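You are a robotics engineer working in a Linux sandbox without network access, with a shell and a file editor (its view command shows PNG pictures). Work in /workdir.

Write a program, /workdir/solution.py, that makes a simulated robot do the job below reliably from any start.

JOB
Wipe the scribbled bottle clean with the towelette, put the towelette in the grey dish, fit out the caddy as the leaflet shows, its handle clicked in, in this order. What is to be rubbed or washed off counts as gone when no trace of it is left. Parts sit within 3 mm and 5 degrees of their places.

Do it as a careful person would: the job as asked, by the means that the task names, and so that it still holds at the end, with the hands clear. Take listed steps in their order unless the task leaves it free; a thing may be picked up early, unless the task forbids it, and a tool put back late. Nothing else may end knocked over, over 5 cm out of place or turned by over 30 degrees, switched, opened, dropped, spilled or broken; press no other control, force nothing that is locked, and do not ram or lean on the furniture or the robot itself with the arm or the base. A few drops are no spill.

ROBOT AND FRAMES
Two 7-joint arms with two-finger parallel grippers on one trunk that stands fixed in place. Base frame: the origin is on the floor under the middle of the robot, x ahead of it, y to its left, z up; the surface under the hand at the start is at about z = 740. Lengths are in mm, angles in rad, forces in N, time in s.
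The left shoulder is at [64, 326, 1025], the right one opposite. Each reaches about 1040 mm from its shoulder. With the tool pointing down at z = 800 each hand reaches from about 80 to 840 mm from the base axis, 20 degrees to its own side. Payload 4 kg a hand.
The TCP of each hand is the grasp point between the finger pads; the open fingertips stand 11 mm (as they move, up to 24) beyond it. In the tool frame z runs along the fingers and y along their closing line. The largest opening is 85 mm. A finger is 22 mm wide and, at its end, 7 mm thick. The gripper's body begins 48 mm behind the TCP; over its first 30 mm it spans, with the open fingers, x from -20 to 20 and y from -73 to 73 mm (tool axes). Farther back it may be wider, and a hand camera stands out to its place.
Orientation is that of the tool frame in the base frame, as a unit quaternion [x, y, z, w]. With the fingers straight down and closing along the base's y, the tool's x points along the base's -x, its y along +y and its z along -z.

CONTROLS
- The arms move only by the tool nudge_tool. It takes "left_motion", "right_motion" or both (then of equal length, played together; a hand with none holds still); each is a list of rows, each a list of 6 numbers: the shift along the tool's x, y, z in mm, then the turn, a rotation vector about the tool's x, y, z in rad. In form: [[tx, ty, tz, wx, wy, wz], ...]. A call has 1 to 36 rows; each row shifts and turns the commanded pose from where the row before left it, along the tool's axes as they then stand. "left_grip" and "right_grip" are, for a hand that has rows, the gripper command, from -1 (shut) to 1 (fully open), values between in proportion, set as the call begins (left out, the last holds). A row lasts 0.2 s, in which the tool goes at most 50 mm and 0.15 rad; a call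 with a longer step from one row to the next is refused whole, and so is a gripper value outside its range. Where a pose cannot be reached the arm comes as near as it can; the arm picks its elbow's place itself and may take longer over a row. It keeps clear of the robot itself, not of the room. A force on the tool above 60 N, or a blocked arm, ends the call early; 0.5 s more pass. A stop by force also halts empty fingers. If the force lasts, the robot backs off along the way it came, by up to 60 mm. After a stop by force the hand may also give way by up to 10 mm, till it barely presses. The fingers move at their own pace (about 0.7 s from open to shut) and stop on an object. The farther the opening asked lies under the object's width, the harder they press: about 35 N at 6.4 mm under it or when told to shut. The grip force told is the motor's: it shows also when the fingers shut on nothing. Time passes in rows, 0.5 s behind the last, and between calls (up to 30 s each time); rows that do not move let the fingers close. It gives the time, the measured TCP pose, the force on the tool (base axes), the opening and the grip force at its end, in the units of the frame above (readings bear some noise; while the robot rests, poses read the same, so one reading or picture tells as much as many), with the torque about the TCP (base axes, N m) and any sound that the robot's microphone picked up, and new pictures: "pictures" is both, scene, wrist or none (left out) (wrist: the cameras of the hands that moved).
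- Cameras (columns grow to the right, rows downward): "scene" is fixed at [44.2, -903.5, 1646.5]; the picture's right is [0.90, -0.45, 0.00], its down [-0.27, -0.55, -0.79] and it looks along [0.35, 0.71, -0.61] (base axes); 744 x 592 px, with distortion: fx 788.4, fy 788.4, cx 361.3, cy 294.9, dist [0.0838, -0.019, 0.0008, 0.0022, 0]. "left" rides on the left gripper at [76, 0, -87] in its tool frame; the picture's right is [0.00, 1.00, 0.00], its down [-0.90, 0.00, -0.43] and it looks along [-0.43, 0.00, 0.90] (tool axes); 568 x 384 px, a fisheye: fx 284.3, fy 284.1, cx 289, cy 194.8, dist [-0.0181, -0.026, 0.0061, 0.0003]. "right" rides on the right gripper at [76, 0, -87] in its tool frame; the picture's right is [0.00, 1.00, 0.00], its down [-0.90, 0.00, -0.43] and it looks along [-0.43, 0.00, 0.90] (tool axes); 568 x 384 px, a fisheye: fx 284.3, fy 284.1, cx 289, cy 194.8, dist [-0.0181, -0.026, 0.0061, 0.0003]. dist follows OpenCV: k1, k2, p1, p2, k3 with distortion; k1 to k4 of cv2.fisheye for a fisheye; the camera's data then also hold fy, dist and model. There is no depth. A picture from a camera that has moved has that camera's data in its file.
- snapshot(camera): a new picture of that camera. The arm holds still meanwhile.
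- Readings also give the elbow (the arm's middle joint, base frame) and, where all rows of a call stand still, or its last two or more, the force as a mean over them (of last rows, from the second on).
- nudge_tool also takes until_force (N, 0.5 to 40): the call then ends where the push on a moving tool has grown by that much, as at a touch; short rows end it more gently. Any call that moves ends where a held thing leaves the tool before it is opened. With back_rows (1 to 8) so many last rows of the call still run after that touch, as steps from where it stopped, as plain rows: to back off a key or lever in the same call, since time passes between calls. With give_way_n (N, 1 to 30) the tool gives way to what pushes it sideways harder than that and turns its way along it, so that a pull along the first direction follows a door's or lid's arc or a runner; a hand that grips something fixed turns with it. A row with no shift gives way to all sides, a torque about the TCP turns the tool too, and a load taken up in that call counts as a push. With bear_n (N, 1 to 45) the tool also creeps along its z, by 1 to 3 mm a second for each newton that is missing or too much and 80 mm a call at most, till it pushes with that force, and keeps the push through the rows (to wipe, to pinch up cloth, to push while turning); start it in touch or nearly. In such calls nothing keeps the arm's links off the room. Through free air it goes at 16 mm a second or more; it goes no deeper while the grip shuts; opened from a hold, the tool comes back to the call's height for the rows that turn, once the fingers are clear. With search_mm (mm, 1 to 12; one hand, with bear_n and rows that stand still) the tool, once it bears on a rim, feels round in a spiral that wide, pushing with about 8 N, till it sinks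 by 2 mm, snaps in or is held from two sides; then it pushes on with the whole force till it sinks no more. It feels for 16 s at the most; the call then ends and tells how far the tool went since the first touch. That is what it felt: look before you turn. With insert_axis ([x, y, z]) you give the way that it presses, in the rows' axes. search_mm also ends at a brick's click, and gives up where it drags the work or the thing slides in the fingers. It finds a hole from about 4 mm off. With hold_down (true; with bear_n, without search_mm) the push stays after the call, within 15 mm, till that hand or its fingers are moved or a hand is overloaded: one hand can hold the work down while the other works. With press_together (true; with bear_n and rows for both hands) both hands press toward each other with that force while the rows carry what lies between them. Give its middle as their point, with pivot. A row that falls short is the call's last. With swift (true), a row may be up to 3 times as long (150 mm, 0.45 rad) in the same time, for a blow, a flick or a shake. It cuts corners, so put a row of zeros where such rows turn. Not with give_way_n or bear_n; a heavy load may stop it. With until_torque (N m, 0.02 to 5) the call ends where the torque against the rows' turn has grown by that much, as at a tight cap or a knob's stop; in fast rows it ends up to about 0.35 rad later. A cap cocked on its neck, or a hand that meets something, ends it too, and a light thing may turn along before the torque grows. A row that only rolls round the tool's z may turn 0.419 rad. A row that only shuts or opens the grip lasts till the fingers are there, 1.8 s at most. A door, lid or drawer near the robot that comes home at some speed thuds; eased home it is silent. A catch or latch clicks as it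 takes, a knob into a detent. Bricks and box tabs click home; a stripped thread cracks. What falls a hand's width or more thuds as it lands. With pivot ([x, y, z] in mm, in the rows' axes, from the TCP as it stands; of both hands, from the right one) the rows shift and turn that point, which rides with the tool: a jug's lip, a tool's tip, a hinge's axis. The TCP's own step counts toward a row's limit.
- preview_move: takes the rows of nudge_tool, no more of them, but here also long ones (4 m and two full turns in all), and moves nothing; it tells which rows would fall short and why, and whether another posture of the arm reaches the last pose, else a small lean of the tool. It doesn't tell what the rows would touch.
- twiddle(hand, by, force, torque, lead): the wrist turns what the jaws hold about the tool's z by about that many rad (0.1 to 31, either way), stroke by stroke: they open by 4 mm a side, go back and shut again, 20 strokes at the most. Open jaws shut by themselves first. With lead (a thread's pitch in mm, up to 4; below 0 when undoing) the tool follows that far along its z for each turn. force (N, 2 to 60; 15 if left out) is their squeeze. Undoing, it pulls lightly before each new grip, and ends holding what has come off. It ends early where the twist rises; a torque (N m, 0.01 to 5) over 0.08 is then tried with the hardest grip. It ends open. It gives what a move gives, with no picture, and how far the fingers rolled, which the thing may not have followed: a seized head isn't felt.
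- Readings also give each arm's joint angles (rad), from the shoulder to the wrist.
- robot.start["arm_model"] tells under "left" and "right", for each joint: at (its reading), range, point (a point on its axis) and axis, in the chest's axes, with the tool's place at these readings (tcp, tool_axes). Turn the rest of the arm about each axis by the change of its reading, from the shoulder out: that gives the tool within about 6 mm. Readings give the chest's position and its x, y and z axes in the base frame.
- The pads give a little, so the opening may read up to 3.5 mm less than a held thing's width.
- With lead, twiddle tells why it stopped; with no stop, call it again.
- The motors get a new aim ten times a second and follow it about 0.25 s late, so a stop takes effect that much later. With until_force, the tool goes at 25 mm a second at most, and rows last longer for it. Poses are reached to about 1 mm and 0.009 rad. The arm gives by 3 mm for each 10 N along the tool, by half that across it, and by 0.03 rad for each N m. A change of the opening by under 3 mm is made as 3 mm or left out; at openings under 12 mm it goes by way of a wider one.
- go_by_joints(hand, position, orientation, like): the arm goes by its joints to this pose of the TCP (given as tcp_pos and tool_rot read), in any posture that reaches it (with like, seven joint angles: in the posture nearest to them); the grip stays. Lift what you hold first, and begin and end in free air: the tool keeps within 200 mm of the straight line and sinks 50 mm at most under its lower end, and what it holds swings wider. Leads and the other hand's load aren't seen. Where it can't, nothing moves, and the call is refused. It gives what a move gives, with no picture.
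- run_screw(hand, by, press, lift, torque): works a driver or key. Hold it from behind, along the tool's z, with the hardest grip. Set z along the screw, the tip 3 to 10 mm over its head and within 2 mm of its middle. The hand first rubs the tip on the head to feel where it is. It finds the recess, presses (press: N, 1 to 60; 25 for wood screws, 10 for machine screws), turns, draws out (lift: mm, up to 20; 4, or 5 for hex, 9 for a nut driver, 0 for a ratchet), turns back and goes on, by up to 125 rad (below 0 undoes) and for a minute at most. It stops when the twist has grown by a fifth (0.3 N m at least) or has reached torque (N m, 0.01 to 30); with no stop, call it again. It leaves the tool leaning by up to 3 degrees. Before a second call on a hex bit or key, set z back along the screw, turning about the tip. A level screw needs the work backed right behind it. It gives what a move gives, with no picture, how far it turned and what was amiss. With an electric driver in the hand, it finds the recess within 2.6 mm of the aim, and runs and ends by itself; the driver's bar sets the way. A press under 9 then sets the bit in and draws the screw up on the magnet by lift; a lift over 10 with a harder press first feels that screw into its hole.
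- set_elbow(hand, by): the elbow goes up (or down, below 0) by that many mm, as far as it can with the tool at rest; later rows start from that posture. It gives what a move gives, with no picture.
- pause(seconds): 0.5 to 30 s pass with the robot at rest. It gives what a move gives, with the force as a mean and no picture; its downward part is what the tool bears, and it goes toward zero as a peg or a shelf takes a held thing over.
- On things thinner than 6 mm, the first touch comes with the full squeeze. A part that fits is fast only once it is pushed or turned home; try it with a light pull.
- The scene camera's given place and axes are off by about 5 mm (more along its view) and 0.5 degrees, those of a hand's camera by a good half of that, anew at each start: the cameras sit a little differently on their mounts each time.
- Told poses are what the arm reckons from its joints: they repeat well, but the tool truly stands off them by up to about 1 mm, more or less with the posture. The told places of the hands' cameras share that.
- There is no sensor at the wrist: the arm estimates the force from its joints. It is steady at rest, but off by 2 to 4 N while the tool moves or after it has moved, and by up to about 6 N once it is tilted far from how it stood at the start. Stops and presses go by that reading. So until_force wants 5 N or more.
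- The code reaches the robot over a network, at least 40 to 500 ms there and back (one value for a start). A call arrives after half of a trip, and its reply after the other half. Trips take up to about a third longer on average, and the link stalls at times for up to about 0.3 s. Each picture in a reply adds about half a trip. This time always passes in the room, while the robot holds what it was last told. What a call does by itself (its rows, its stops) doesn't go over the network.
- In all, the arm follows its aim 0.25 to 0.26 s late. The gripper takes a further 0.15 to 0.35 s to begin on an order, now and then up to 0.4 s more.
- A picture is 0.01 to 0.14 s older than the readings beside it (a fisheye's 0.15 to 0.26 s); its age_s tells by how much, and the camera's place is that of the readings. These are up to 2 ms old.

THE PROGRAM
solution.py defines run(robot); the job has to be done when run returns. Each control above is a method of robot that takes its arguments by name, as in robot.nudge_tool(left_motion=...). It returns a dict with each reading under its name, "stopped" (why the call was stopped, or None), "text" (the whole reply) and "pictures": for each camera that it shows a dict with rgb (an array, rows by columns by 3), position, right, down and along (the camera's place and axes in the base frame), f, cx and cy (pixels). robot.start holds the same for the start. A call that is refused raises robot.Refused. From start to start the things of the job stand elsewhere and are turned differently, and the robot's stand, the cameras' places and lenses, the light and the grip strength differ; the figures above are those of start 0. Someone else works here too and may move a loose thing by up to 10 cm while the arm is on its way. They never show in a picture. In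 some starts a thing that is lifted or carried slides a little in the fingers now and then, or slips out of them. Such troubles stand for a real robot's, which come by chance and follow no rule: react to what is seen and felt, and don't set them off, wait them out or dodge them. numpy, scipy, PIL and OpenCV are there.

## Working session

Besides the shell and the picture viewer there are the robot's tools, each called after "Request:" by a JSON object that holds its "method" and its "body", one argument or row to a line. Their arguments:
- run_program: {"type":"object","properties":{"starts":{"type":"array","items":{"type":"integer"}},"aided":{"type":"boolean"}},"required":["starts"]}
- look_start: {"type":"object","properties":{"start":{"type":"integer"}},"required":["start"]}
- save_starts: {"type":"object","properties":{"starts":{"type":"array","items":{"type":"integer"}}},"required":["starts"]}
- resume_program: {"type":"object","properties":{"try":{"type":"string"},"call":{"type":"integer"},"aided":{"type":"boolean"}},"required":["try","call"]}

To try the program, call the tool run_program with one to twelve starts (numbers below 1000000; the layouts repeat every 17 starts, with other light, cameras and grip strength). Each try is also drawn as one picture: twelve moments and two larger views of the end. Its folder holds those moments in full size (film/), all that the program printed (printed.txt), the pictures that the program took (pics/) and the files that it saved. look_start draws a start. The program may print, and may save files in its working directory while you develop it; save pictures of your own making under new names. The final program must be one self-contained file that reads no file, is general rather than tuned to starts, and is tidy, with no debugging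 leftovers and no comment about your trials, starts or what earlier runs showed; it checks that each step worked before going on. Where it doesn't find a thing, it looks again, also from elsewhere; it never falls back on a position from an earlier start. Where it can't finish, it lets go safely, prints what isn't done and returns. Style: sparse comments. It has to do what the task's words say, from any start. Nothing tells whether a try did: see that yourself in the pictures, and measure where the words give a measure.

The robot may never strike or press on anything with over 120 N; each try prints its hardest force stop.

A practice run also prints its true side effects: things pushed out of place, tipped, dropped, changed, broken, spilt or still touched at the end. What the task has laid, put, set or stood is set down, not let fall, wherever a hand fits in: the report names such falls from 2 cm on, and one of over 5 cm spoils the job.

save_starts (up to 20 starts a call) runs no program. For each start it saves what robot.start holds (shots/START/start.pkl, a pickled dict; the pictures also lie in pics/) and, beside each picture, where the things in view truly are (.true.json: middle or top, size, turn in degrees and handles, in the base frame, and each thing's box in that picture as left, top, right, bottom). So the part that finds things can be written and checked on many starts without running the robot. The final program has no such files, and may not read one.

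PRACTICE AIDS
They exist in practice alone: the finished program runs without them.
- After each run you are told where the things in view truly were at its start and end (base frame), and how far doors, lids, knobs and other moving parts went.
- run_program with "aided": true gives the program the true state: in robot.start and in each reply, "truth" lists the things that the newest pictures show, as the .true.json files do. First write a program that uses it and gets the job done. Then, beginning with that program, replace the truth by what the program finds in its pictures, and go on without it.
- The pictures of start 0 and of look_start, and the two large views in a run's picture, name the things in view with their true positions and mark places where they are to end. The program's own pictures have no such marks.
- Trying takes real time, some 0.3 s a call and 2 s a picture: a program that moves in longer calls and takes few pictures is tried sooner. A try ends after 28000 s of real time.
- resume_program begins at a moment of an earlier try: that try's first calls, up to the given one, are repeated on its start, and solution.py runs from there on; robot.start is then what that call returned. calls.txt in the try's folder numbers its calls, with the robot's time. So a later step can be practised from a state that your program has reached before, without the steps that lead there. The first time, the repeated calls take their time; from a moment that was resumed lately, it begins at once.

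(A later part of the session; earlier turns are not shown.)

```bash
cd /workdir/dev; cat src/30_vision.py src/35_finding.py
```

```text
# ---------------------------------------------------------------- pictures

MOUNT = frame((76, 0, -87.4), (0, 1, 0), unit((-0.431, 0, 0.902)))
WOOD_RGB = np.array([120.0, 90.0, 50.0])


def colour_features(rgb):
    r, g, b = np.moveaxis(np.log(rgb + 6.0), -1, 0)
    return np.stack([(r + g + b) / 3, r - g, g - b], -1)


def colour_table():
    """The chance of each colour class, for 48 levels a channel on a square-root scale."""
    levels = ((np.arange(48) + 0.5) / 48) ** 2 * 300
    features = colour_features(np.stack(np.meshgrid(levels, levels, levels, indexing='ij'), -1).reshape(-1, 3))
    table = np.zeros((len(features), FLOOR + 1))
    for colour, weight, *numbers in PALETTE:
        root = np.zeros((3, 3))
        root[np.triu_indices(3)] = numbers[3:]
        squares = (((features - numbers[:3]) @ root) ** 2).sum(1)
        table[:, colour] += weight * np.prod(np.diag(root)) * (1 + squares / 12) ** -7.5
    return (table / (table.sum(1, keepdims=True) + 0.01)).astype(np.float32)


def likeness(sheen=0.0):
    """How far each class (columns) may stand for a thing's colour (rows). Glossy rims mirror the caddy's teal."""
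    alike = np.eye(PRINT + 1, FLOOR + 1, dtype=np.float32)
    alike[PRINT] = 0.6
    alike[PRINT, [WOOD, BROWN, PALE, CREAM, SKY, FLOOR]] = 0, 0.3, 1, 1, 1, 1
    alike[PALE, [CREAM, SKY, FLOOR]] = 0.9, 0.9, 0.7
    alike[CREAM, [PALE, FLOOR]] = 0.85
    alike[SKY, PALE] = 0.7
    alike[BROWN, WOOD] = 0.35
    alike[DARK, [PURPLE, FLOOR]] = 0.5
    alike[PURPLE, DARK] = 0.6
    alike[PURPLE, BLUE] = alike[YELLOW, GREEN] = alike[PINK, PALE] = alike[PINK, PURPLE] = sheen
    return alike


def box_hits(origin, rays, boxes, grow=0.0, rounded=0.0):
    """How far each ray goes before it enters one of the boxes."""
    nearest = np.full(len(rays), np.inf)
    slopes = 1 / np.where(np.abs(rays) < 1e-9, 1e-9, rays)
    for middle, half, radius in boxes:
        size = np.maximum(half + grow - rounded * radius * np.array([1, 1, 0]), 0.3)
        centre, spread = (middle - origin) * slopes, size * np.abs(slopes)
        enter, leave = (centre - spread).max(1), (centre + spread).min(1)
        nearest = np.where((enter < leave) & (enter > 0), np.minimum(nearest, enter), nearest)
    return nearest


class Camera:
    """A hand's fisheye, with the correction of its mount as far as it is known."""

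    def __init__(self, picture):
        self.focal, self.centre = np.array([picture['f'], picture['fy']]), np.array([picture['cx'], picture['cy']])
        self.dist = picture['dist']
        self.size = np.array(picture['rgb'].shape[1::-1])
        self.correction = np.eye(4)
        self.gain = np.ones(3)
        offsets = (np.dstack(np.meshgrid(*[np.arange(1.5, n, 4) for n in self.size])) - self.centre) / self.focal
        angles = np.linspace(0, 1.4, 100)
        angle = np.interp(np.linalg.norm(offsets, axis=-1), self.bent(angles), angles)[..., None]
        self.rays = np.dstack([unit(offsets) * np.sin(angle), np.cos(angle)])
        self.lit = angle[..., 0] < 1.04

    def bent(self, angle):
        a, (k1, k2, k3, k4) = angle * angle, self.dist
        return angle * (1 + a * (k1 + a * (k2 + a * (k3 + a * k4))))

    def project(self, points):
        """Pixel columns and rows of points in the camera's axes, and whether the picture holds them."""
        x, y, z = np.moveaxis(points, -1, 0)
        radius = np.sqrt(x * x + y * y) + 1e-6
        angle = np.arctan2(radius, z)
        scale = self.bent(angle) / radius
        u, v = x * scale * self.focal[0] + self.centre[0], y * scale * self.focal[1] + self.centre[1]
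        inside = (angle < 1.04) & (u > 1) & (u < self.size[0] - 2) & (v > 1) & (v < self.size[1] - 2)
        return np.where(inside, u, 0), np.where(inside, v, 0), inside


class View:
    """A picture of a hand's camera, with its colours evened out on the table's wood."""
    table = match = rim = None

    def __init__(self, camera, picture, tcp, balls, number):
        self.camera, self.number = camera, number
        self.told = frame(tcp, picture['right'], picture['along'])
        self.told = shift(tcp) @ turn(rotvec(self.told)) @ shift(MOUNT[:3, :3].T @ MOUNT[:3, 3])
        self.robot = self.ball_depth(*balls)
        self.raw = picture['rgb']
        small = cv2.resize(self.raw, None, fx=0.25, fy=0.25, interpolation=cv2.INTER_AREA)[camera.lit] + 1.0
        red, green = small[:, 0] / small[:, 1], small[:, 1] / small[:, 2]
        wood = small[(red > 1.17) & (red < 1.75) & (green > 1.35) & (green < 2.9) & (small[:, 1] > 22)]
        if len(wood) > 300:
            camera.gain = WOOD_RGB / np.median(wood, 0)
        self.gain = camera.gain
        if View.table is None:
            View.table = colour_table()
            View.match, View.rim = View.table @ likeness().T, View.table @ likeness(0.66).T
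        levels = np.minimum(np.sqrt(self.rgb() / 300) * 48, 47).astype(np.int32)
        self.codes = (levels[..., 0] * 48 + levels[..., 1]) * 48 + levels[..., 2]
        self.depths = {}
        self.over_table = np.ones_like(camera.lit)

    def rgb(self):
        return cv2.GaussianBlur(self.raw * self.gain.astype(np.float32), (0, 0), 0.7)

    @property
    def pose(self):
        return self.told @ self.camera.correction

    @property
    def eye(self):
        return self.pose[:3, 3]

    def project(self, points):
        return self.camera.project(carry(inverse(self.pose), points))

    def code(self, u, v):
        return self.codes[(v + 0.5).astype(int), (u + 0.5).astype(int)]

    def ground(self):
        """Where the ray of every fourth pixel meets the table's plane."""
        rays = self.camera.rays @ self.pose[:3, :3].T
        return self.eye + rays * (self.eye[2] - TABLE) / np.maximum(-rays[..., 2:], 1e-3)

    def ball_depth(self, middles, radii):
        middles = carry(inverse(self.pose), middles)
        ahead = (middles[:, 2] > 0) & (np.linalg.norm(middles, axis=1) > radii + 8)
        middles, radii = middles[ahead].astype(np.float32), radii[ahead].astype(np.float32) + 1.5
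        along = self.camera.rays.astype(np.float32) @ middles.T
        inside = along ** 2 - (middles ** 2).sum(1) + radii ** 2
        depth = np.where((inside > 0) & (along > 0), along - radii, np.inf).min(-1, initial=np.inf)
        behind_fingers = np.arange(len(depth))[:, None] > 0.72 * len(depth)
        return np.where(behind_fingers, ndimage.minimum_filter(depth, 7), depth)

    def depth(self, thing):
        """The distance to a thing's boxes, for every fourth pixel."""
        key = np.round(inverse(thing.pose) @ self.pose * (200, 200, 200, 0.5)).tobytes()
        if self.depths.get(thing, (None,))[0] != key:
            T = inverse(thing.pose) @ self.pose
            rays = self.camera.rays.reshape(-1, 3) @ T[:3, :3].T
            depth = np.full(len(rays), np.inf, np.float32)
            along = rays @ (thing.middle - T[:3, 3])
            near = ((thing.middle - T[:3, 3]) ** 2).sum() - along ** 2 < (np.linalg.norm(thing.half) + 5) ** 2
            depth[near] = box_hits(T[:3, 3], rays[near], thing.boxes, 1.5)
            self.depths[thing] = key, depth.reshape(self.camera.lit.shape)
        return self.depths[thing][1]


def coarse(grid, u, v):
    return grid[(v / 4).astype(int), (u / 4).astype(int)]


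# ---------------------------------------------------------------- finding things

FACE_X, FACE_Z = np.arange(-18, 18.1, 0.5), np.arange(3, 96, 0.5)
MOUNT_PLAY = np.array([2.5, 2.5, 4, 0.005, 0.005, 0.005])


def twist(steps):
    return stacked(Rotation.from_rotvec(steps[..., 3:].reshape(-1, 3)), steps[..., :3].reshape(-1, 3))


def twist_rows(T, points, ways):
    """How a twist of the frame T moves the points along the ways."""
    local, ways = carry(inverse(T), points), ways @ T[:3, :3]
    return np.c_[ways, np.cross(local, ways)]


class Sight:
    """What one view can tell about one thing, given what else is known to stand in it."""

    def __init__(self, view, thing, others):
        self.view, self.thing = view, thing
        self.near = view.robot
        self.trust = np.where(view.over_table, 1.0, 0.1 if thing.colour in (PALE, PRINT) else 0.6)
        for other in others:
            if other.pose is not None and other.since <= view.number:
                view.depth(other)
            if other in view.depths:
                depth = view.depths[other][1]
                self.near = np.minimum(self.near, depth)
                if other.colour in (thing.colour, PRINT):
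                    covered = ndimage.binary_dilation(np.isfinite(depth))
                    self.trust[covered] = 0.4 if other.colour == PRINT and thing.colour != PALE else 0.1

    def samples(self, poses):
        """For each pose: where the thing's sample points fall in the picture, and how many pixels each stands for."""
        thing, view = self.thing, self.view
        seen_from = (inverse(view.pose) @ poses).astype(np.float32)
        turned = seen_from[:, :3, :3].transpose(0, 2, 1)
        points = thing.points.astype(np.float32) @ turned + seen_from[:, None, :3, 3]
        facing = -np.einsum('nsi,nsi->ns', thing.normals.astype(np.float32) @ turned, points)
        distance = np.sqrt(np.einsum('nsi,nsi->ns', points, points))
        u, v, shown = view.camera.project(points)
        shown &= (facing > 0) & (coarse(self.near, u, v) > distance - 8)
        return u, v, shown * facing * thing.patch * view.camera.focal[0] ** 2 / np.maximum(distance, 60) ** 3

    def evidence(self, poses):
        """For each pose: the pixels that fit the thing less those that don't, and all that should show it."""
        u, v, pixels = self.samples(poses)
        fit = 2 * View.match[self.view.code(u, v), self.thing.colours] - 1
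        return (pixels * np.where(fit > 0, fit * coarse(self.trust, u, v), fit)).sum(1), pixels.sum(1)

    def bareness(self, pose):
        """The share of the thing's place in the picture that shows the table's wood instead."""
        u, v, pixels = self.samples(pose[None])
        pixels = pixels * (self.thing.colours != BROWN)
        return (pixels * View.table[self.view.code(u, v), WOOD]).sum() / max(pixels.sum(), 450)

    def skin(self, pose, points, normals):
        """The colours at points of the thing's surface, and how squarely each is seen."""
        view = self.view
        toward = carry(inverse(pose), view.eye) - points
        u, v, shown = view.project(carry(pose, points))
        shown &= coarse(self.near, u, v) > np.linalg.norm(toward, axis=-1) - 8
        rgb = cv2.remap(view.rgb(), u.astype(np.float32), v.astype(np.float32), cv2.INTER_LINEAR)
        return rgb, shown * np.maximum((unit(toward) * normals).sum(-1), 0)

    def marks(self, pose):
        """Where thin light lines lie on the front of the scribbled bottle, and where that can be told."""
        x, z = np.meshgrid(FACE_X, FACE_Z)
        bulge = np.clip((np.abs(x) - 10) / 17, 0, 1)
        rgb, square = self.skin(pose, np.dstack([x, -1 - 15 * np.sqrt(1 - bulge ** 2), z]), (0, -1, 0))
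        level = np.log(cv2.GaussianBlur(rgb[..., 1], (0, 0), 0.8) + 12)
        clear = ndimage.minimum_filter(square, (13, 5)) > 0.2
        return clear * (level - ndimage.grey_opening(ndimage.median_filter(level, 3), (19, 1))), clear

    def edges(self, pose):
        """Points of the outline, of colour borders and of a top's rim, their outward ways, and both colours."""
        thing, view = self.thing, self.view
        eye = carry(inverse(pose), view.eye)
        toward = unit(eye - thing.edge_points)
        front = np.einsum('nfi,ni->nf', thing.edge_faces[..., :3], toward) > 0
        colours = thing.edge_faces[..., 3].astype(int)
        crown = (thing.edge_points[:, 2] > thing.crown) & (toward[:, 2] > 0.3)
        border = front.all(1) & ((colours[:, 0] != colours[:, 1]) | crown)
        across = np.cross(toward, thing.edge_runs)
        length = np.linalg.norm(across, axis=1)
        keep = ((front[:, 0] != front[:, 1]) | border) & (length > 0.3 * np.linalg.norm(thing.edge_runs, axis=1))
        points, border, length = thing.edge_points[keep], border[keep], length[keep]
        ways = unit(across[keep]) * np.where(front[keep, :1], 1, -1)
        inner = np.where(front[keep, 0], *colours[keep].T)
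        outer = np.where(border, colours[keep, 1], -1)
        distance = np.linalg.norm(points - eye, axis=1)
        beside = box_hits(eye, unit(points + 3 * ways - eye), thing.boxes, -0.5, 0.3)
        keep = border | np.isinf(beside) | ((beside > distance - 6) & (inner != thing.colour))
        points, ways = carry(pose, points), ways @ pose[:3, :3].T
        u, v, shown = view.project(points)
        keep &= shown & (coarse(ndimage.minimum_filter(self.near, 3), u, v) > distance - 8)
        return points[keep], ways[keep], inner[keep], outer[keep], length[keep]

    def measure(self, pose, reach):
        """Looks across each edge for the place where it truly lies.

        Returns the points, their outward ways in pixels a millimetre, the pixels that each is off, and weights.
        """
        view = self.view
        points, ways, inner, outer, length = self.edges(pose)
        if not len(points):
            return points, ways, length, length
        scale = view.camera.focal[0] / np.linalg.norm(points - view.eye, axis=1)[:, None]
        steps = np.arange(-reach - 3, reach + 3.5)
        u, v, shown = view.project(points[:, None] + steps[:, None] * (ways / scale)[:, None])
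        codes = view.code(u, v)
        own = np.where(outer[:, None] < 0, View.rim[codes, inner[:, None]],
                       (1 + View.table[codes, inner[:, None]] - View.table[codes, outer[:, None]]) / 2)
        pixels = cv2.remap(view.raw, u.astype(np.float32), v.astype(np.float32), cv2.INTER_LINEAR)
        own = np.where((inner == outer)[:, None], 2.5 * np.log(pixels.sum(-1) + 30.0), own)
        drop = (own[:, 1:-5] + own[:, 2:-4] - own[:, 4:-2] - own[:, 5:-1]) / 2
        best = (drop * np.exp(-0.5 * (steps[3:-3] / (reach + 1)) ** 2)).argmax(1)
        rows = np.arange(len(points))
        window = rows[:, None], best[:, None] + np.arange(7)
        rgb = pixels[window] ** 2.0
        slope = np.einsum('nsi,ni->ns', np.diff(rgb, axis=1), unit(rgb[:, 5] - rgb[:, 1]))
        slope = np.maximum(slope * (0.5, 1, 1, 1, 1, 0.5), 0) ** 2 + 1e-6
        off = best - reach + slope @ (np.arange(6) - 2.5) / slope.sum(1)
        found = (drop[rows, best] > 0.3) & shown.all(1)
        return points, ways * scale, off, found * np.minimum(length * scale[:, 0] / 4, 1)


class Scene:
    """The things of the job, the pictures of them, and the search for their poses."""

    def __init__(self):
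        self.bottles = make_bottles()
        self.scribbled, self.oil, _, self.tube = self.bottles[:4]
        self.dividers = (make_divider('long divider', 113.5), make_divider('first short divider', 69.5),
                         make_divider('second short divider', 69.5))
        self.handle, self.caddy, self.dish = make_handle(), make_caddy(), make_dish()
        self.stand, self.leaflet, self.towelette = make_stand(), make_leaflet(), make_towelette()
        self.slots = dict(zip((self.handle, *self.dividers),
                              (shift(0, 60, 6), shift(0, 20, 5), shift(0, -20, 5), shift(0, -60, 5))))
        self.things = [self.leaflet, self.caddy, self.dish, self.stand, self.towelette, *self.slots, *self.bottles]
        self.views = []
        self.count = 0
        self.table_sides = None
        self.random = np.random.default_rng(1)

    def add_view(self, camera, picture, tcp, balls):
        view = View(camera, picture, tcp, balls, self.count)
        if self.table_sides is not None:
            view.over_table = self.inside_table(view.ground()) > 6
        self.count += 1
        self.views = self.views[-15:] + [view]
        return view

    def inside_table(self, points):
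        return -(points[..., :2] @ self.table_sides[:, :2].T + self.table_sides[:, 2]).max(-1)

    def find_table(self, views):
        grid = np.stack(np.meshgrid(np.arange(100, 1200, 8), np.arange(-800, 1000, 8), TABLE), -1)[:, :, 0]
        wood = np.zeros(grid.shape[:2])
        for view in views:
            u, v, shown = view.project(grid)
            wood = np.maximum(wood, shown * View.table[view.code(u, v), WOOD])
        labels, count = ndimage.label(ndimage.binary_opening(wood > 0.8, np.ones((4, 4))))
        if not count:
            raise Trouble('the table is not in view')
        top = labels == 1 + np.bincount(labels.ravel())[1:].argmax()
        self.table_sides = ConvexHull(grid[top][:, :2]).equations
        for view in self.views:
            view.over_table = self.inside_table(view.ground()) > 6

    def sights(self, thing, views):
        return [Sight(view, thing, [other for other in self.things if other is not thing]) for view in views]

    @staticmethod
    def score(sights, poses):
        return np.concatenate([sum(sight.evidence(poses[i:i + 400])[0] for sight in sights)
                               for i in range(0, len(poses), 400)])

    @staticmethod
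    def agreement(sights, pose):
        """The share of a thing's pixels that fit, from -1 to 1, and their number."""
        fit, pixels = np.sum([sight.evidence(pose[None]) for sight in sights], 0)[:, 0]
        return fit / max(pixels, 1), pixels

    def spots(self, sights, probes, size, around=None, radius=np.inf, count=8):
        """Places over which the views agree with the probes, each a height and a colour."""
        heights, colours = np.array(probes).T
        grid = np.stack(np.meshgrid(np.arange(150, 1050, 8), np.arange(-650, 700, 8), heights), -1)
        valid = self.inside_table(grid[:, :, 0]) > 0
        if around is not None:
            valid &= np.linalg.norm(grid[:, :, 0, :2] - around[:2], axis=-1) < radius
        votes, points = np.zeros(valid.shape), grid[valid]
        for sight in sights:
            u, v, shown = sight.view.project(points)
            shown &= coarse(sight.near, u, v) > np.linalg.norm(points - sight.view.eye, axis=-1) - 25
            fit = View.match[sight.view.code(u, v), colours.astype(int)]
            votes[valid] += (shown * (fit * coarse(sight.trust, u, v) - 0.4 * (1 - fit))).sum(1)
        votes = ndimage.gaussian_filter(np.maximum(votes, 0), max(size / 16, 0.8))
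        peaks = np.argwhere((votes == ndimage.maximum_filter(votes, 2 * round(size / 16) + 3)) & (votes > 0))
        peaks = peaks[np.argsort(-votes[tuple(peaks.T)])[:count]]
        return grid[peaks[:, 0], peaks[:, 1], 0, :2]

    @staticmethod
    def resting(spots, rest, middle, yaws=12):
        """Poses of a thing at rest, with a point of it over each spot."""
        rest = shift(*-carry(rest, middle)[:2], 0) @ rest
        return np.array([upright(x, y, TABLE, 2 * math.pi * k / yaws) @ rest
                         for x, y in spots for k in range(yaws)]).reshape(-1, 4, 4)

    def climb(self, sights, poses, steps, rounds=11):
        """Improves the best of the poses by ever smaller random steps, and returns the winner."""
        middle = sights[0].thing.middle
        scores = self.score(sights, poses)
        for k in range(rounds):
            best = np.argsort(-scores)[:max(round(20 * 0.72 ** k), 2)]
            poses, brood = poses[best], 14 + 2 * k
            draws = self.random.normal(size=(len(poses), brood, 6)) * steps * 0.76 ** k
            draws *= self.random.random(draws.shape) < 0.7
            draws[:, 0] = 0
            moves, young = twist(draws), np.repeat(poses, brood, 0)
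            centres = carry(young, middle[None])[:, 0]
            moves[:, :3, 3] += centres - np.einsum('nij,nj->ni', moves[:, :3, :3], centres)
            young = moves @ young
            scores = self.score(sights, young).reshape(-1, brood)
            poses, scores = young[np.arange(len(poses)) * brood + scores.argmax(1)], scores.max(1)
        return poses[scores.argmax()]

    def adjust(self, fits, reaches=(6, 4, 2, 2), cameras=()):
        """Fits outlines by least squares. Each fit is (sights, pose, pivot, play of a twist about the pivot).

        The mounts of the cameras named are corrected too. Returns the poses.
        """
        play = np.concatenate([fit[3] for fit in fits] + [MOUNT_PLAY] * len(cameras))
        state = np.zeros((len(fits) + len(cameras), 6))
        for row, camera in zip(state[len(fits):], cameras):
            row[:] = *camera.correction[:3, 3], *rotvec(camera.correction)
        poses = [fit[1] for fit in fits]
        for reach in reaches:
            blocks, offs, weights = [np.zeros((0, len(play)))], [[]], [[]]
            for i, (sights, _, pivot, _) in enumerate(fits):
                for sight in sights:
                    points, ways, off, weight = sight.measure(poses[i], reach)
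                    rows = np.zeros((len(off), *state.shape))
                    rows[:, i] = twist_rows(pivot, points, ways)
                    if sight.view.camera in cameras:
                        rows[:, len(fits) + cameras.index(sight.view.camera)] = -twist_rows(sight.view.pose, points, ways)
                    blocks.append(rows.reshape(len(off), len(play)))
                    offs.append(off)
                    weights.append(weight * min(1, 30 / max(weight.sum(), 1)))
            rows, off, weight = np.vstack(blocks), np.concatenate(offs), np.concatenate(weights)
            step = np.zeros(len(play))
            for width in reach * np.array([0.8, 0.5, 0.35, 0.35]):
                pull = weight / (1 + ((off - rows @ step) / width) ** 2) / 0.7 ** 2
                step = np.linalg.solve(rows.T * pull @ rows + np.diag(play ** -2.0),
                                       rows.T @ (pull * off) - state.ravel() / play ** 2)
            state += step.reshape(state.shape)
            moves = twist(state)
            poses = [pivot @ move @ inverse(pivot) @ pose for move, (_, pose, pivot, _) in zip(moves, fits)]
            for camera, move in zip(cameras, moves[len(fits):]):
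                camera.correction = move
        return poses

    @staticmethod
    def outline_share(sights, pose):
        """The share of a thing's plain edges that are found where they should be, or None if there are too few.

        It is less where the edges that face one way are missing.
        """
        hits, facing = [], []
        for sight in sights:
            points, ways, off, weight = sight.measure(pose, 2)
            hit = (weight > 0) & (np.abs(off) < 1.6)
            plain = hit | (coarse(sight.trust, *sight.view.project(points)[:2]) > 0.2)
            hits.append(hit[plain])
            facing.append(np.abs(ways[plain] @ pose[:3, :3]).argmax(1))
        hits, facing = np.concatenate(hits), np.concatenate(facing)
        if len(hits) < 10:
            return None
        return min([hits.mean()] + [2 * hits[facing == k].mean() for k in range(3) if (facing == k).sum() > 14])

    def borne_out(self, sights, pose, least=0.3):
        """Whether the pictures show the thing in this pose, as far as they can tell."""
        outline = self.outline_share(sights, pose)
        if outline is not None:
            return outline >= least
        return max(sight.bareness(pose) for sight in sights) < 0.4

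    def search(self, thing, views, around=None, radius=np.inf, rests=None):
        """The best pose of a thing that rests on the table, and how well it fits."""
        sights, poses = self.sights(thing, views), []
        for rest in rests or thing.rests[:1]:
            points = carry(rest, thing.points)
            axis = carry(rest, thing.middle) * np.c_[np.ones((4, 2)), (0.25, 0.8, 1.4, 1.95)]
            colours = thing.colours[np.linalg.norm(points - axis[:, None], axis=-1).argmin(1)]
            spots = self.spots(sights, np.c_[TABLE + axis[:, 2], colours], np.sort(thing.half)[1], around, radius)
            poses.append(self.resting(spots, rest, thing.middle))
        poses = np.concatenate(poses)
        if not len(poses):
            return None, -1
        size = min(max(thing.half.max() / 6, 10), 25)
        pose = self.climb(sights, poses, np.array([size, size, 0, 0, 0, 0.25]))
        return pose, self.agreement(sights, pose)[0]

    def tumbled(self, sights, around, radius, last):
        """The best pose of a thing that may lean or lie on something in any way."""
        thing = sights[0].thing
        anchor = np.array([0, 0, 130.0]) if thing is self.handle else thing.middle
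        colour = PALE if thing is self.handle else thing.colour
        turns = Rotation.random(260, random_state=self.random)
        seeds = [stacked(turns, (x, y, z) - turns.apply(anchor))
                 for z in TABLE + np.array([20, 45, 75, 105, 140])
                 for x, y in self.spots(sights, [(z, colour)], 20, around, radius, 3)]
        seeds += [] if last is None else [[raised(last, dz) for dz in range(-100, 1, 4)]]
        if not seeds:
            return None
        poses = np.concatenate(seeds)
        poses = poses[carry(poses, thing.points[::6])[..., 2].min(1) > TABLE - 12]
        return self.climb(sights, poses, np.array([12, 12, 12, 0.3, 0.3, 0.3]), 15) if len(poses) else None

    def cloth_heap(self, pose, views):
        """The middle of the pale patch on the table near a pose, or None."""
        steps = np.arange(-110, 111, 4)
        grid = pose[:3, 3] + np.stack(np.meshgrid(steps, steps, 6), -1)[:, :, 0]
        votes = np.zeros(grid.shape[:2])
        for sight in self.sights(self.towelette, views):
            u, v, shown = sight.view.project(grid)
            shown &= coarse(sight.near, u, v) > np.linalg.norm(grid - sight.view.eye, axis=-1) - 10
            fit = 2 * View.match[sight.view.code(u, v), PALE] - 1
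            votes += shown * np.where(fit > 0, fit * (coarse(sight.trust, u, v) > 0.5), 1.5 * fit)
        depth = ndimage.distance_transform_edt(np.pad(votes > 0.3, 1))[1:-1, 1:-1]
        return grid[depth > 0.75 * depth.max()].mean(0) if depth.max() > 3.5 else None

    def find_leaflet(self, views):
        """The leaflet leans back at the far side of the table."""
        sights = self.sights(self.leaflet, views)
        poses = np.array([upright(x, y, TABLE, yaw - math.pi / 2) for x in range(700, 1100, 30)
                          for y in range(-400, 500, 40) for yaw in (-0.3, 0, 0.3)])
        return self.climb(sights, poses, np.array([20, 25, 0, 0, 0, 0.12]))

    def find_kit(self, views, members):
        """Finds the stand by the parts that wait in it."""
        kit = make_kit({thing: self.slots[thing] for thing in members})
        others = [thing for thing in self.things if thing is not self.stand and thing not in members]
        sights = [Sight(view, kit, others) for view in views]
        sleeve = carry(self.slots[self.handle], (0, 0, 130))
        poses = self.resting(self.spots(sights, [(TABLE + sleeve[2], PALE)], 24, count=12), np.eye(4), sleeve, 48)
        if self.stand.pose is not None:
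            poses = np.concatenate([poses, [self.stand.pose]])
        if not len(poses):
            return None, -1
        pose = self.climb(sights, poses, np.array([12, 12, 0, 0, 0, 0.08]), 13)
        return pose, self.agreement(sights, pose)[0]
```

```bash
cd /workdir/dev; cat src/40_cell.py
```

```text
# ---------------------------------------------------------------- looking

SURVEY = {'right': ((480, -300, -90), (600, -90, -90), (620, -350, 90), (480, -110, 90)),
          'left': ((560, 330, 90), (590, 90, 90), (460, 230, -90), (580, 480, -90))}


def aimed(eye, target, up):
    """The tool pose whose camera, at eye, shows the target above the fingers."""
    way = unit(target - eye)
    return frame(eye, unit(up - way * (up @ way)), way) @ turn(0, 0.26, 0) @ shift(-MOUNT[:3, 3])


class Cell(Scene):
    """The robot in the scene: it takes pictures and keeps track of where things are."""

    def __init__(self, robot):
        super().__init__()
        self.robot, self.reply = robot, dict(robot.start)
        self.hands = self.left, self.right = Hand(self, 'left'), Hand(self, 'right')
        self.cameras = {hand.side: Camera(robot.start['pictures'][hand.side]) for hand in self.hands}
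        self.bundle = make_bundle()
        self.walls = [block((-300, 110), (-280, 280), (0, 1110))]
        self.waiting = list(self.slots)
        self.fitted = []
        self.places = {}
        self.sounds = []
        self.stuck = None

    def call(self, name, **arguments):
        try:
            reply = getattr(self.robot, name)(**arguments)
        except self.robot.Refused as refusal:
            raise Trouble(f'{name} was refused: {refusal}')
        self.reply.update(reply)
        self.sounds += [line for line in reply['text'].splitlines() if line.startswith('heard')]
        return reply

    def holder(self, thing):
        return next((hand for hand in self.hands if hand.load is thing), None)

    def distance(self, points, radii, ignore=(), floor=TABLE - 1.5):
        """The free distance round each ball."""
        free = points[:, 2] - floor
        for wall in self.walls:
            free = np.minimum(free, box_distance(points, wall))
        for thing in self.things:
            if thing.pose is not None and thing not in ignore:
                local = carry(inverse(thing.pose), points)
                near = (np.abs(local - thing.middle) - thing.half).max(1) < radii + 80
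                if near.any():
                    free[near] = np.minimum(free[near], thing.distance(local[near]))
        return free - radii

    def look(self, hand):
        """Takes a picture, and doubts every thing that it does not show in its place."""
        hand.send([hand.aim], pictures='wrist')
        balls = [h.balls(h.load is self.bundle) for h in self.hands]
        view = self.add_view(self.cameras[hand.side], self.reply['pictures'][hand.side], hand.reading('tcp_pos'),
                             (np.vstack([b[0] for b in balls]), np.concatenate([b[1] for b in balls])))
        for h in self.hands:
            if h.load not in (None, self.bundle):
                pose = h.at @ inverse(h.grasp)
                distance, angle = gap(pose, h.load.pose)
                h.load.moved(pose, view.number if distance > 0.5 or angle > 0.004 else h.load.since, IN_HAND)
        for thing in self.things:
            if thing.pose is None or thing.doubted or thing in (self.stand, self.leaflet) or self.holder(thing):
                continue
            if thing in self.dividers and thing in self.fitted:
                continue
            bare = self.sights(thing, [view])[0].bareness(thing.pose)
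            if bare > (0.25 if thing in (self.caddy, self.dish) else 0.5) + 0.25 * thing.vouched:
                self.doubt(thing, view.number)
        return view

    def doubt(self, thing, since):
        thing.doubted, thing.since, thing.front_known = True, since, False

    def views_of(self, thing, most=8):
        return [view for view in self.views if view.number >= thing.since][-most:]

    def hidden(self, eye, points, ignore=()):
        """The share of the points that something hides from the eye."""
        lengths = np.linalg.norm(points - eye, axis=1)
        rays, hit = (points - eye) / lengths[:, None], np.zeros(len(points), bool)
        for thing in self.things:
            if thing.pose is not None and thing not in ignore:
                hit |= box_hits(carry(inverse(thing.pose), eye), rays @ thing.pose[:3, :3], thing.boxes) < lengths - 6
        for hand in self.hands:
            if hand.busy:
                middles, radii = hand.balls(False)
                along = np.clip(rays @ (middles - eye).T, 0, lengths[:, None])
                hit |= (np.linalg.norm(eye + along[..., None] * rays[:, None] - middles, axis=-1) < radii).any(1)
        return hit.mean()

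    def peek(self, points, reach=260, heights=(1.45, 1.15, 0.85), toward=None, unlike=(), ignore=()):
        """Brings a free camera to where it sees the points, if possible from a new side, and takes a picture."""
        points = np.atleast_2d(points)
        target, options = points.mean(0), []
        for height in heights:
            for side in np.arange(-math.pi, math.pi, math.pi / 8):
                way = math.cos(height) * heading(side + (toward or 0)) + math.sin(height) * UP
                eye = target + reach * way
                cost = 5 * self.hidden(eye, points, ignore) + (0 if toward is None else 2.5 * abs(side))
                cost += sum(6 * max(way @ unit(view.eye - target) - 0.6, 0) for view in unlike)
                poses = np.array([aimed(eye, target, heading(a)) for a in np.arange(8) * math.pi / 4])
                for hand in self.hands:
                    if not hand.busy and hand.load in (None, self.bundle):
                        effort = np.linalg.norm(eye - hand.aim[:3, 3]) / 600 + (hand.load is not None)
                        rolls = posture(hand.shoulder, np.array([hand.aim, *poses]))[4]
                        spins = np.abs(rolls[1:] - rolls[0])
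                        options += [(cost + effort + 0.25 * spin + 3 * max(0.3 - slack, 0), hand, T)
                                    for T, spin, slack in zip(poses, spins, hand.slack(poses)) if slack > 0.04]
        tries = 0
        for _, hand, T in sorted(options, key=lambda option: option[0]):
            apart = 5.0 if hand.other.busy else None
            if hand.room(T[None], FULL_OPENING, hand.load, hand.grasp, apart=apart)[0] < 22:
                continue
            if not hand.other.busy and np.linalg.norm(hand.other.at[:2, 3] - target[:2]) < 250:
                hand.other.park()
            try:
                hand.travel(T, None if hand.load else FULL_OPENING)
            except NoWay:
                tries += 1
                if tries == 4:
                    break
            else:
                return self.look(hand)
        raise NoWay('no camera gets a view of the place')

    def tour(self):
        """Pictures of the whole table from above."""
        views = []
        for hand in (self.right, self.left):
            if hand.busy or hand.load not in (None, self.bundle):
                continue
            if not hand.other.busy:
                hand.other.park()
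            for x, y, yaw in SURVEY[hand.side]:
                try:
                    hand.travel(hanging((x, y, 1085), math.radians(yaw)), None if hand.load else FULL_OPENING)
                except NoWay:
                    continue
                views.append(self.look(hand))
        return views

    def survey(self):
        """Finds everything and corrects the mounts of both cameras on the way."""
        self.left.raise_elbow(self.left.rest)
        x, y, yaw = SURVEY['right'][0]
        self.right.raise_elbow(hanging((x, y, 1085), math.radians(yaw)))
        views = self.tour()
        self.find_table(views)
        shares = {}
        for thing in (self.caddy, self.leaflet, self.dish, self.towelette, self.stand, *self.bottles, self.leaflet):
            if thing is self.leaflet:
                thing.pose = self.find_leaflet(views)
            elif thing is self.stand:
                pose, shares[thing] = self.find_kit(views, self.waiting)
                self.set_stand(pose, 0)
            else:
                thing.pose, shares[thing] = self.search(thing, views)
        sure = [thing for thing in (self.caddy, self.dish, *self.bottles, *self.slots)
                if shares[self.stand if thing in self.slots else thing] > 0.25]
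        fits = [(self.sights(thing, views), thing.pose, thing.pivot, thing.play) for thing in sure]
        for thing, pose in zip(sure, self.adjust(fits, (6, 4, 3, 2, 2), list(self.cameras.values()))):
            thing.pose = pose
        for thing, share in shares.items():
            if share <= 0.25:
                self.doubt(self.handle if thing is self.stand else thing, 0)
        self.clear_doubts()
        self.fence()

    def fence(self):
        """What lies beyond the things of the job has not been looked at, so the hands keep out of it."""
        corners = np.vstack([carry(thing.pose, thing.balls[:, :3]) for thing in self.things])
        far, left, right = corners[:, 0].max(), corners[:, 1].max() + 90, min(corners[:, 1].min(), -420) - 110
        self.walls += [block((0, 1500), (left, 1500), (0, 870)), block((0, 1500), (-1500, right), (0, 870)),
                       block((far + 20, 2000), (-1500, 1500), (0, 2000))]

    def set_stand(self, pose, since):
        if pose is not None:
            self.stand.moved(pose, since, STANDING)
            for thing in self.waiting:
                thing.moved(pose @ self.slots[thing], since, IN_SLOT)

    def set_caddy(self, pose, since):
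        """What is in the caddy goes with it."""
        for thing in self.fitted:
            thing.pose = pose @ inverse(self.caddy.pose) @ thing.pose
            thing.since = max(thing.since, since)
        self.caddy.moved(pose, since, STANDING)

    def track(self, thing, most=8, fresh=1):
        """Refines a thing's pose on the pictures since it last moved; the fresh ones must show it there."""
        view = self.views[-fresh]
        newest = self.sights(thing, self.views[-fresh:])
        if not thing.doubted:
            pose = self.adjust([(newest, thing.pose, thing.pivot, thing.freedom)], (9, 5, 3, 2))[0]
            if not self.borne_out(newest, pose):
                if thing.vouched:
                    thing.vouched = False
                    return
                self.doubt(thing, view.number)
        if thing.doubted:
            raise Trouble(f'the {thing.name} is not where it was')
        views = self.views_of(thing, most)
        if len(views) > fresh:
            joint = self.adjust([(self.sights(thing, views), thing.pose, thing.pivot, thing.freedom)], (4, 3, 2))[0]
            shares = [self.outline_share(newest, T) or 0 for T in (pose, joint)]
            if shares[0] - shares[1] > 0.25 and np.linalg.norm(carry(pose, thing.middle) - thing.centre) > 2.5:
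                thing.since = view.number
            else:
                pose = joint
        if thing is self.caddy:
            self.set_caddy(pose, thing.since)
        thing.pose = pose

    def hangs_still(self, hand):
        """Whether the hand's own picture shows both ends of its load where they were."""
        thing = hand.load
        points, ways, off, weight = self.sights(thing, self.views[-1:])[0].measure(thing.pose, 5)
        ends = np.abs(unit(ways) @ hand.at[:3, 1]) < 0.6
        far = np.linalg.norm(points - hand.at[:3, 3], axis=1) > 50
        hits = (weight > 0) & (np.abs(off) < 3.5)
        return all(hits[ends & part].mean() > 0.45 for part in (far, ~far) if (ends & part).sum() > 3) and hits.any()

    def side_view(self, hand):
        """The other hand's camera looks at the load from beside the fingers, if it can."""
        thing, busy = hand.load, hand.busy
        way = hand.at[:3, 1] * np.sign(hand.at[:2, 1] @ (hand.other.rest - hand.at)[:2, 3])
        points = carry(thing.pose, thing.middle * np.array([(1, 1, 0.1), (1, 1, 0.6), (1, 1, 1.1)]))
        hand.busy = True
        with contextlib.suppress(NoWay):
            self.peek(points, 210, (0.25, 0.5, 0.8), math.atan2(way[1], way[0]), ignore=(thing,))
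            hand.other.park()
        hand.busy = busy

    def check_grasp(self, hand, wary=False):
        """Measures how the load sits in the fingers; it may have slid down or tipped about the pads."""
        thing, tool = hand.load, hand.at
        if thing in self.bottles and not wary and self.hangs_still(hand):
            return
        if thing in self.bottles:
            self.side_view(hand)
        sights = self.sights(thing, self.views_of(thing, 4))
        pads = tool @ shift(0, 0, tip_reach(hand.opening) - 14) @ turn(0, math.atan2(-tool[2, 0], -tool[2, 2]), 0)
        steps = np.array([(0, 0, slide, 0, tip, 0) for tip in np.arange(-12, 13) * 0.04
                          for slide in np.arange(-10, 52, 2.0)])
        poses = pads @ twist(steps) @ inverse(pads) @ thing.pose
        pixels = self.agreement(sights, thing.pose)[1]
        scores = self.score(sights, poses) / max(pixels, 1) - np.abs(steps) @ (0, 0, 0.002, 0, 0.3, 0)
        starts = thing.pose, poses[np.where(steps[:, 4] == 0, scores, -np.inf).argmax()], poses[scores.argmax()]
        play = SWINGING if thing in self.bottles and len(sights) == 1 else IN_HAND
        fits = [self.adjust([(sights, pose, pads, play)], (6, 4, 3, 2))[0] for pose in starts]
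        merits = [(self.outline_share(sights, pose) or 0) + self.agreement(sights, pose)[0] / 2 for pose in fits]
        pose = fits[np.argmax(np.add(merits, (0.08, 0.03, 0)))]
        hand.astray = pixels > 300 and not self.borne_out(sights, pose, 0.25)
        if hand.astray:
            raise Trouble(f'the {thing.name} hangs awry in the fingers')
        change = inverse(pads) @ pose @ inverse(thing.pose) @ pads
        fine = thing in self.dividers or thing is self.handle and len({sight.view.camera for sight in sights}) > 1
        if not fine and np.linalg.norm(rotvec(change)) < 0.04 and abs(change[0, 3]) < 2.5:
            pose = shift(pads[:3, 2] * change[2, 3]) @ thing.pose
        thing.pose, hand.grasp = pose, inverse(pose) @ tool

    def clear_doubts(self):
        for _ in range(3):
            for thing in self.things:
                if thing.doubted:
                    self.locate(thing)

    def locate(self, thing):
        """Finds a thing that has fallen or was moved, looking from more and more places."""
        last, thing.pose = thing.pose, None
        target = np.array([560.0, 0, TABLE + 30]) if last is None else carry(last, thing.middle)
        around = None if last is None else target.copy()
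        try:
            for attempt in range(9):
                if attempt == 4:
                    views, around = self.tour(), None
                else:
                    target[2] = min(target[2], TABLE + 50)
                    cloud = target + np.array([(0, 0, 0), (50, 0, 0), (-50, 0, 0), (0, 50, 0), (0, -50, 0)])
                    self.peek(cloud, 310, unlike=self.views_of(thing, 2), ignore=(thing,))
                    views = self.views_of(thing, 3 + attempt // 2)
                if len(views) < 2:
                    continue
                pose, play, sure = self.hunt(thing, views, around, last)
                if sure:
                    break
                if pose is not None:
                    target = carry(pose, thing.middle)
            else:
                raise GiveUp(f'the {thing.name} cannot be found')
        finally:
            thing.pose = last
        self.found(thing, pose, play, views[0].number)
        thing.vouched = last is not None and np.linalg.norm(thing.centre - carry(last, thing.middle)) < 4

    def hunt(self, thing, views, around, last):
        """The likeliest pose of a thing, the play that this pose has, and whether the pictures bear it out."""
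        sights, guesses = self.sights(thing, views), []
        radius = np.inf if around is None else 330
        if thing in self.waiting:
            stand = self.find_kit(views, self.waiting)[0]
            guesses += [] if stand is None else [(stand @ self.slots[thing], IN_SLOT, 1.1)]
        elif last is not None and thing.play is not IN_HAND:
            guesses.append((last, thing.play, 1.15))
        if thing in self.places and self.caddy.pose is not None:
            guesses += [(self.caddy.pose @ place, IN_CADDY, 1.15) for place in self.places[thing][:2]]
        guesses.append((self.search(thing, views, around, radius, thing.rests)[0], STANDING, 1.1))
        if thing.grasps:
            guesses.append((self.tumbled(sights, around, radius, last), LOOSE, 1.0))
        best = -np.inf, None, None
        for pose, play, favour in guesses:
            if pose is not None:
                if thing in self.bottles and tilt_of(pose) < 0.22 and pose[2, 3] < TABLE + 22:
                    middle = carry(pose, thing.middle)
                    floor = TABLE + CADDY_FLOOR * self.within_caddy(middle)
                    pose, play = upright(*middle[:2], floor, yaw_of(pose)), STANDING
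                thing.pose = pose
                pose = self.adjust([(sights, pose, thing.pivot, play)], (5, 3, 2))[0]
                thing.pose = None
                best = max(best, (favour * self.score(sights, pose[None])[0], pose, play), key=lambda b: b[0])
        _, pose, play = best
        if pose is None:
            return None, None, False
        seen = [self.agreement([sight], pose) for sight in sights]
        seen = [share for share, pixels in seen if pixels > 200]
        if thing is self.towelette:
            return pose, play, len(seen) > 1 and self.cloth_heap(pose, views) is not None
        fits = len(seen) > 1 and min(seen) > -0.2 and np.mean(seen) > 0.1
        return pose, play, fits and (self.outline_share(sights, pose) or 0) > 0.35

    def within_caddy(self, points):
        return (np.abs(carry(inverse(self.caddy.pose), points)[..., :2]) < (115, 71)).all(-1)

    def found(self, thing, pose, play, since):
        if thing is self.caddy:
            self.set_caddy(pose, since)
        elif play is IN_SLOT:
            self.set_stand(upright(*carry(pose, -self.slots[thing][:3, 3])[:2], TABLE, yaw_of(pose)), since)
        for group in (self.fitted, self.waiting):
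            if thing in group and play is not IN_SLOT:
                group.remove(thing)
        thing.moved(pose, since, play)
```

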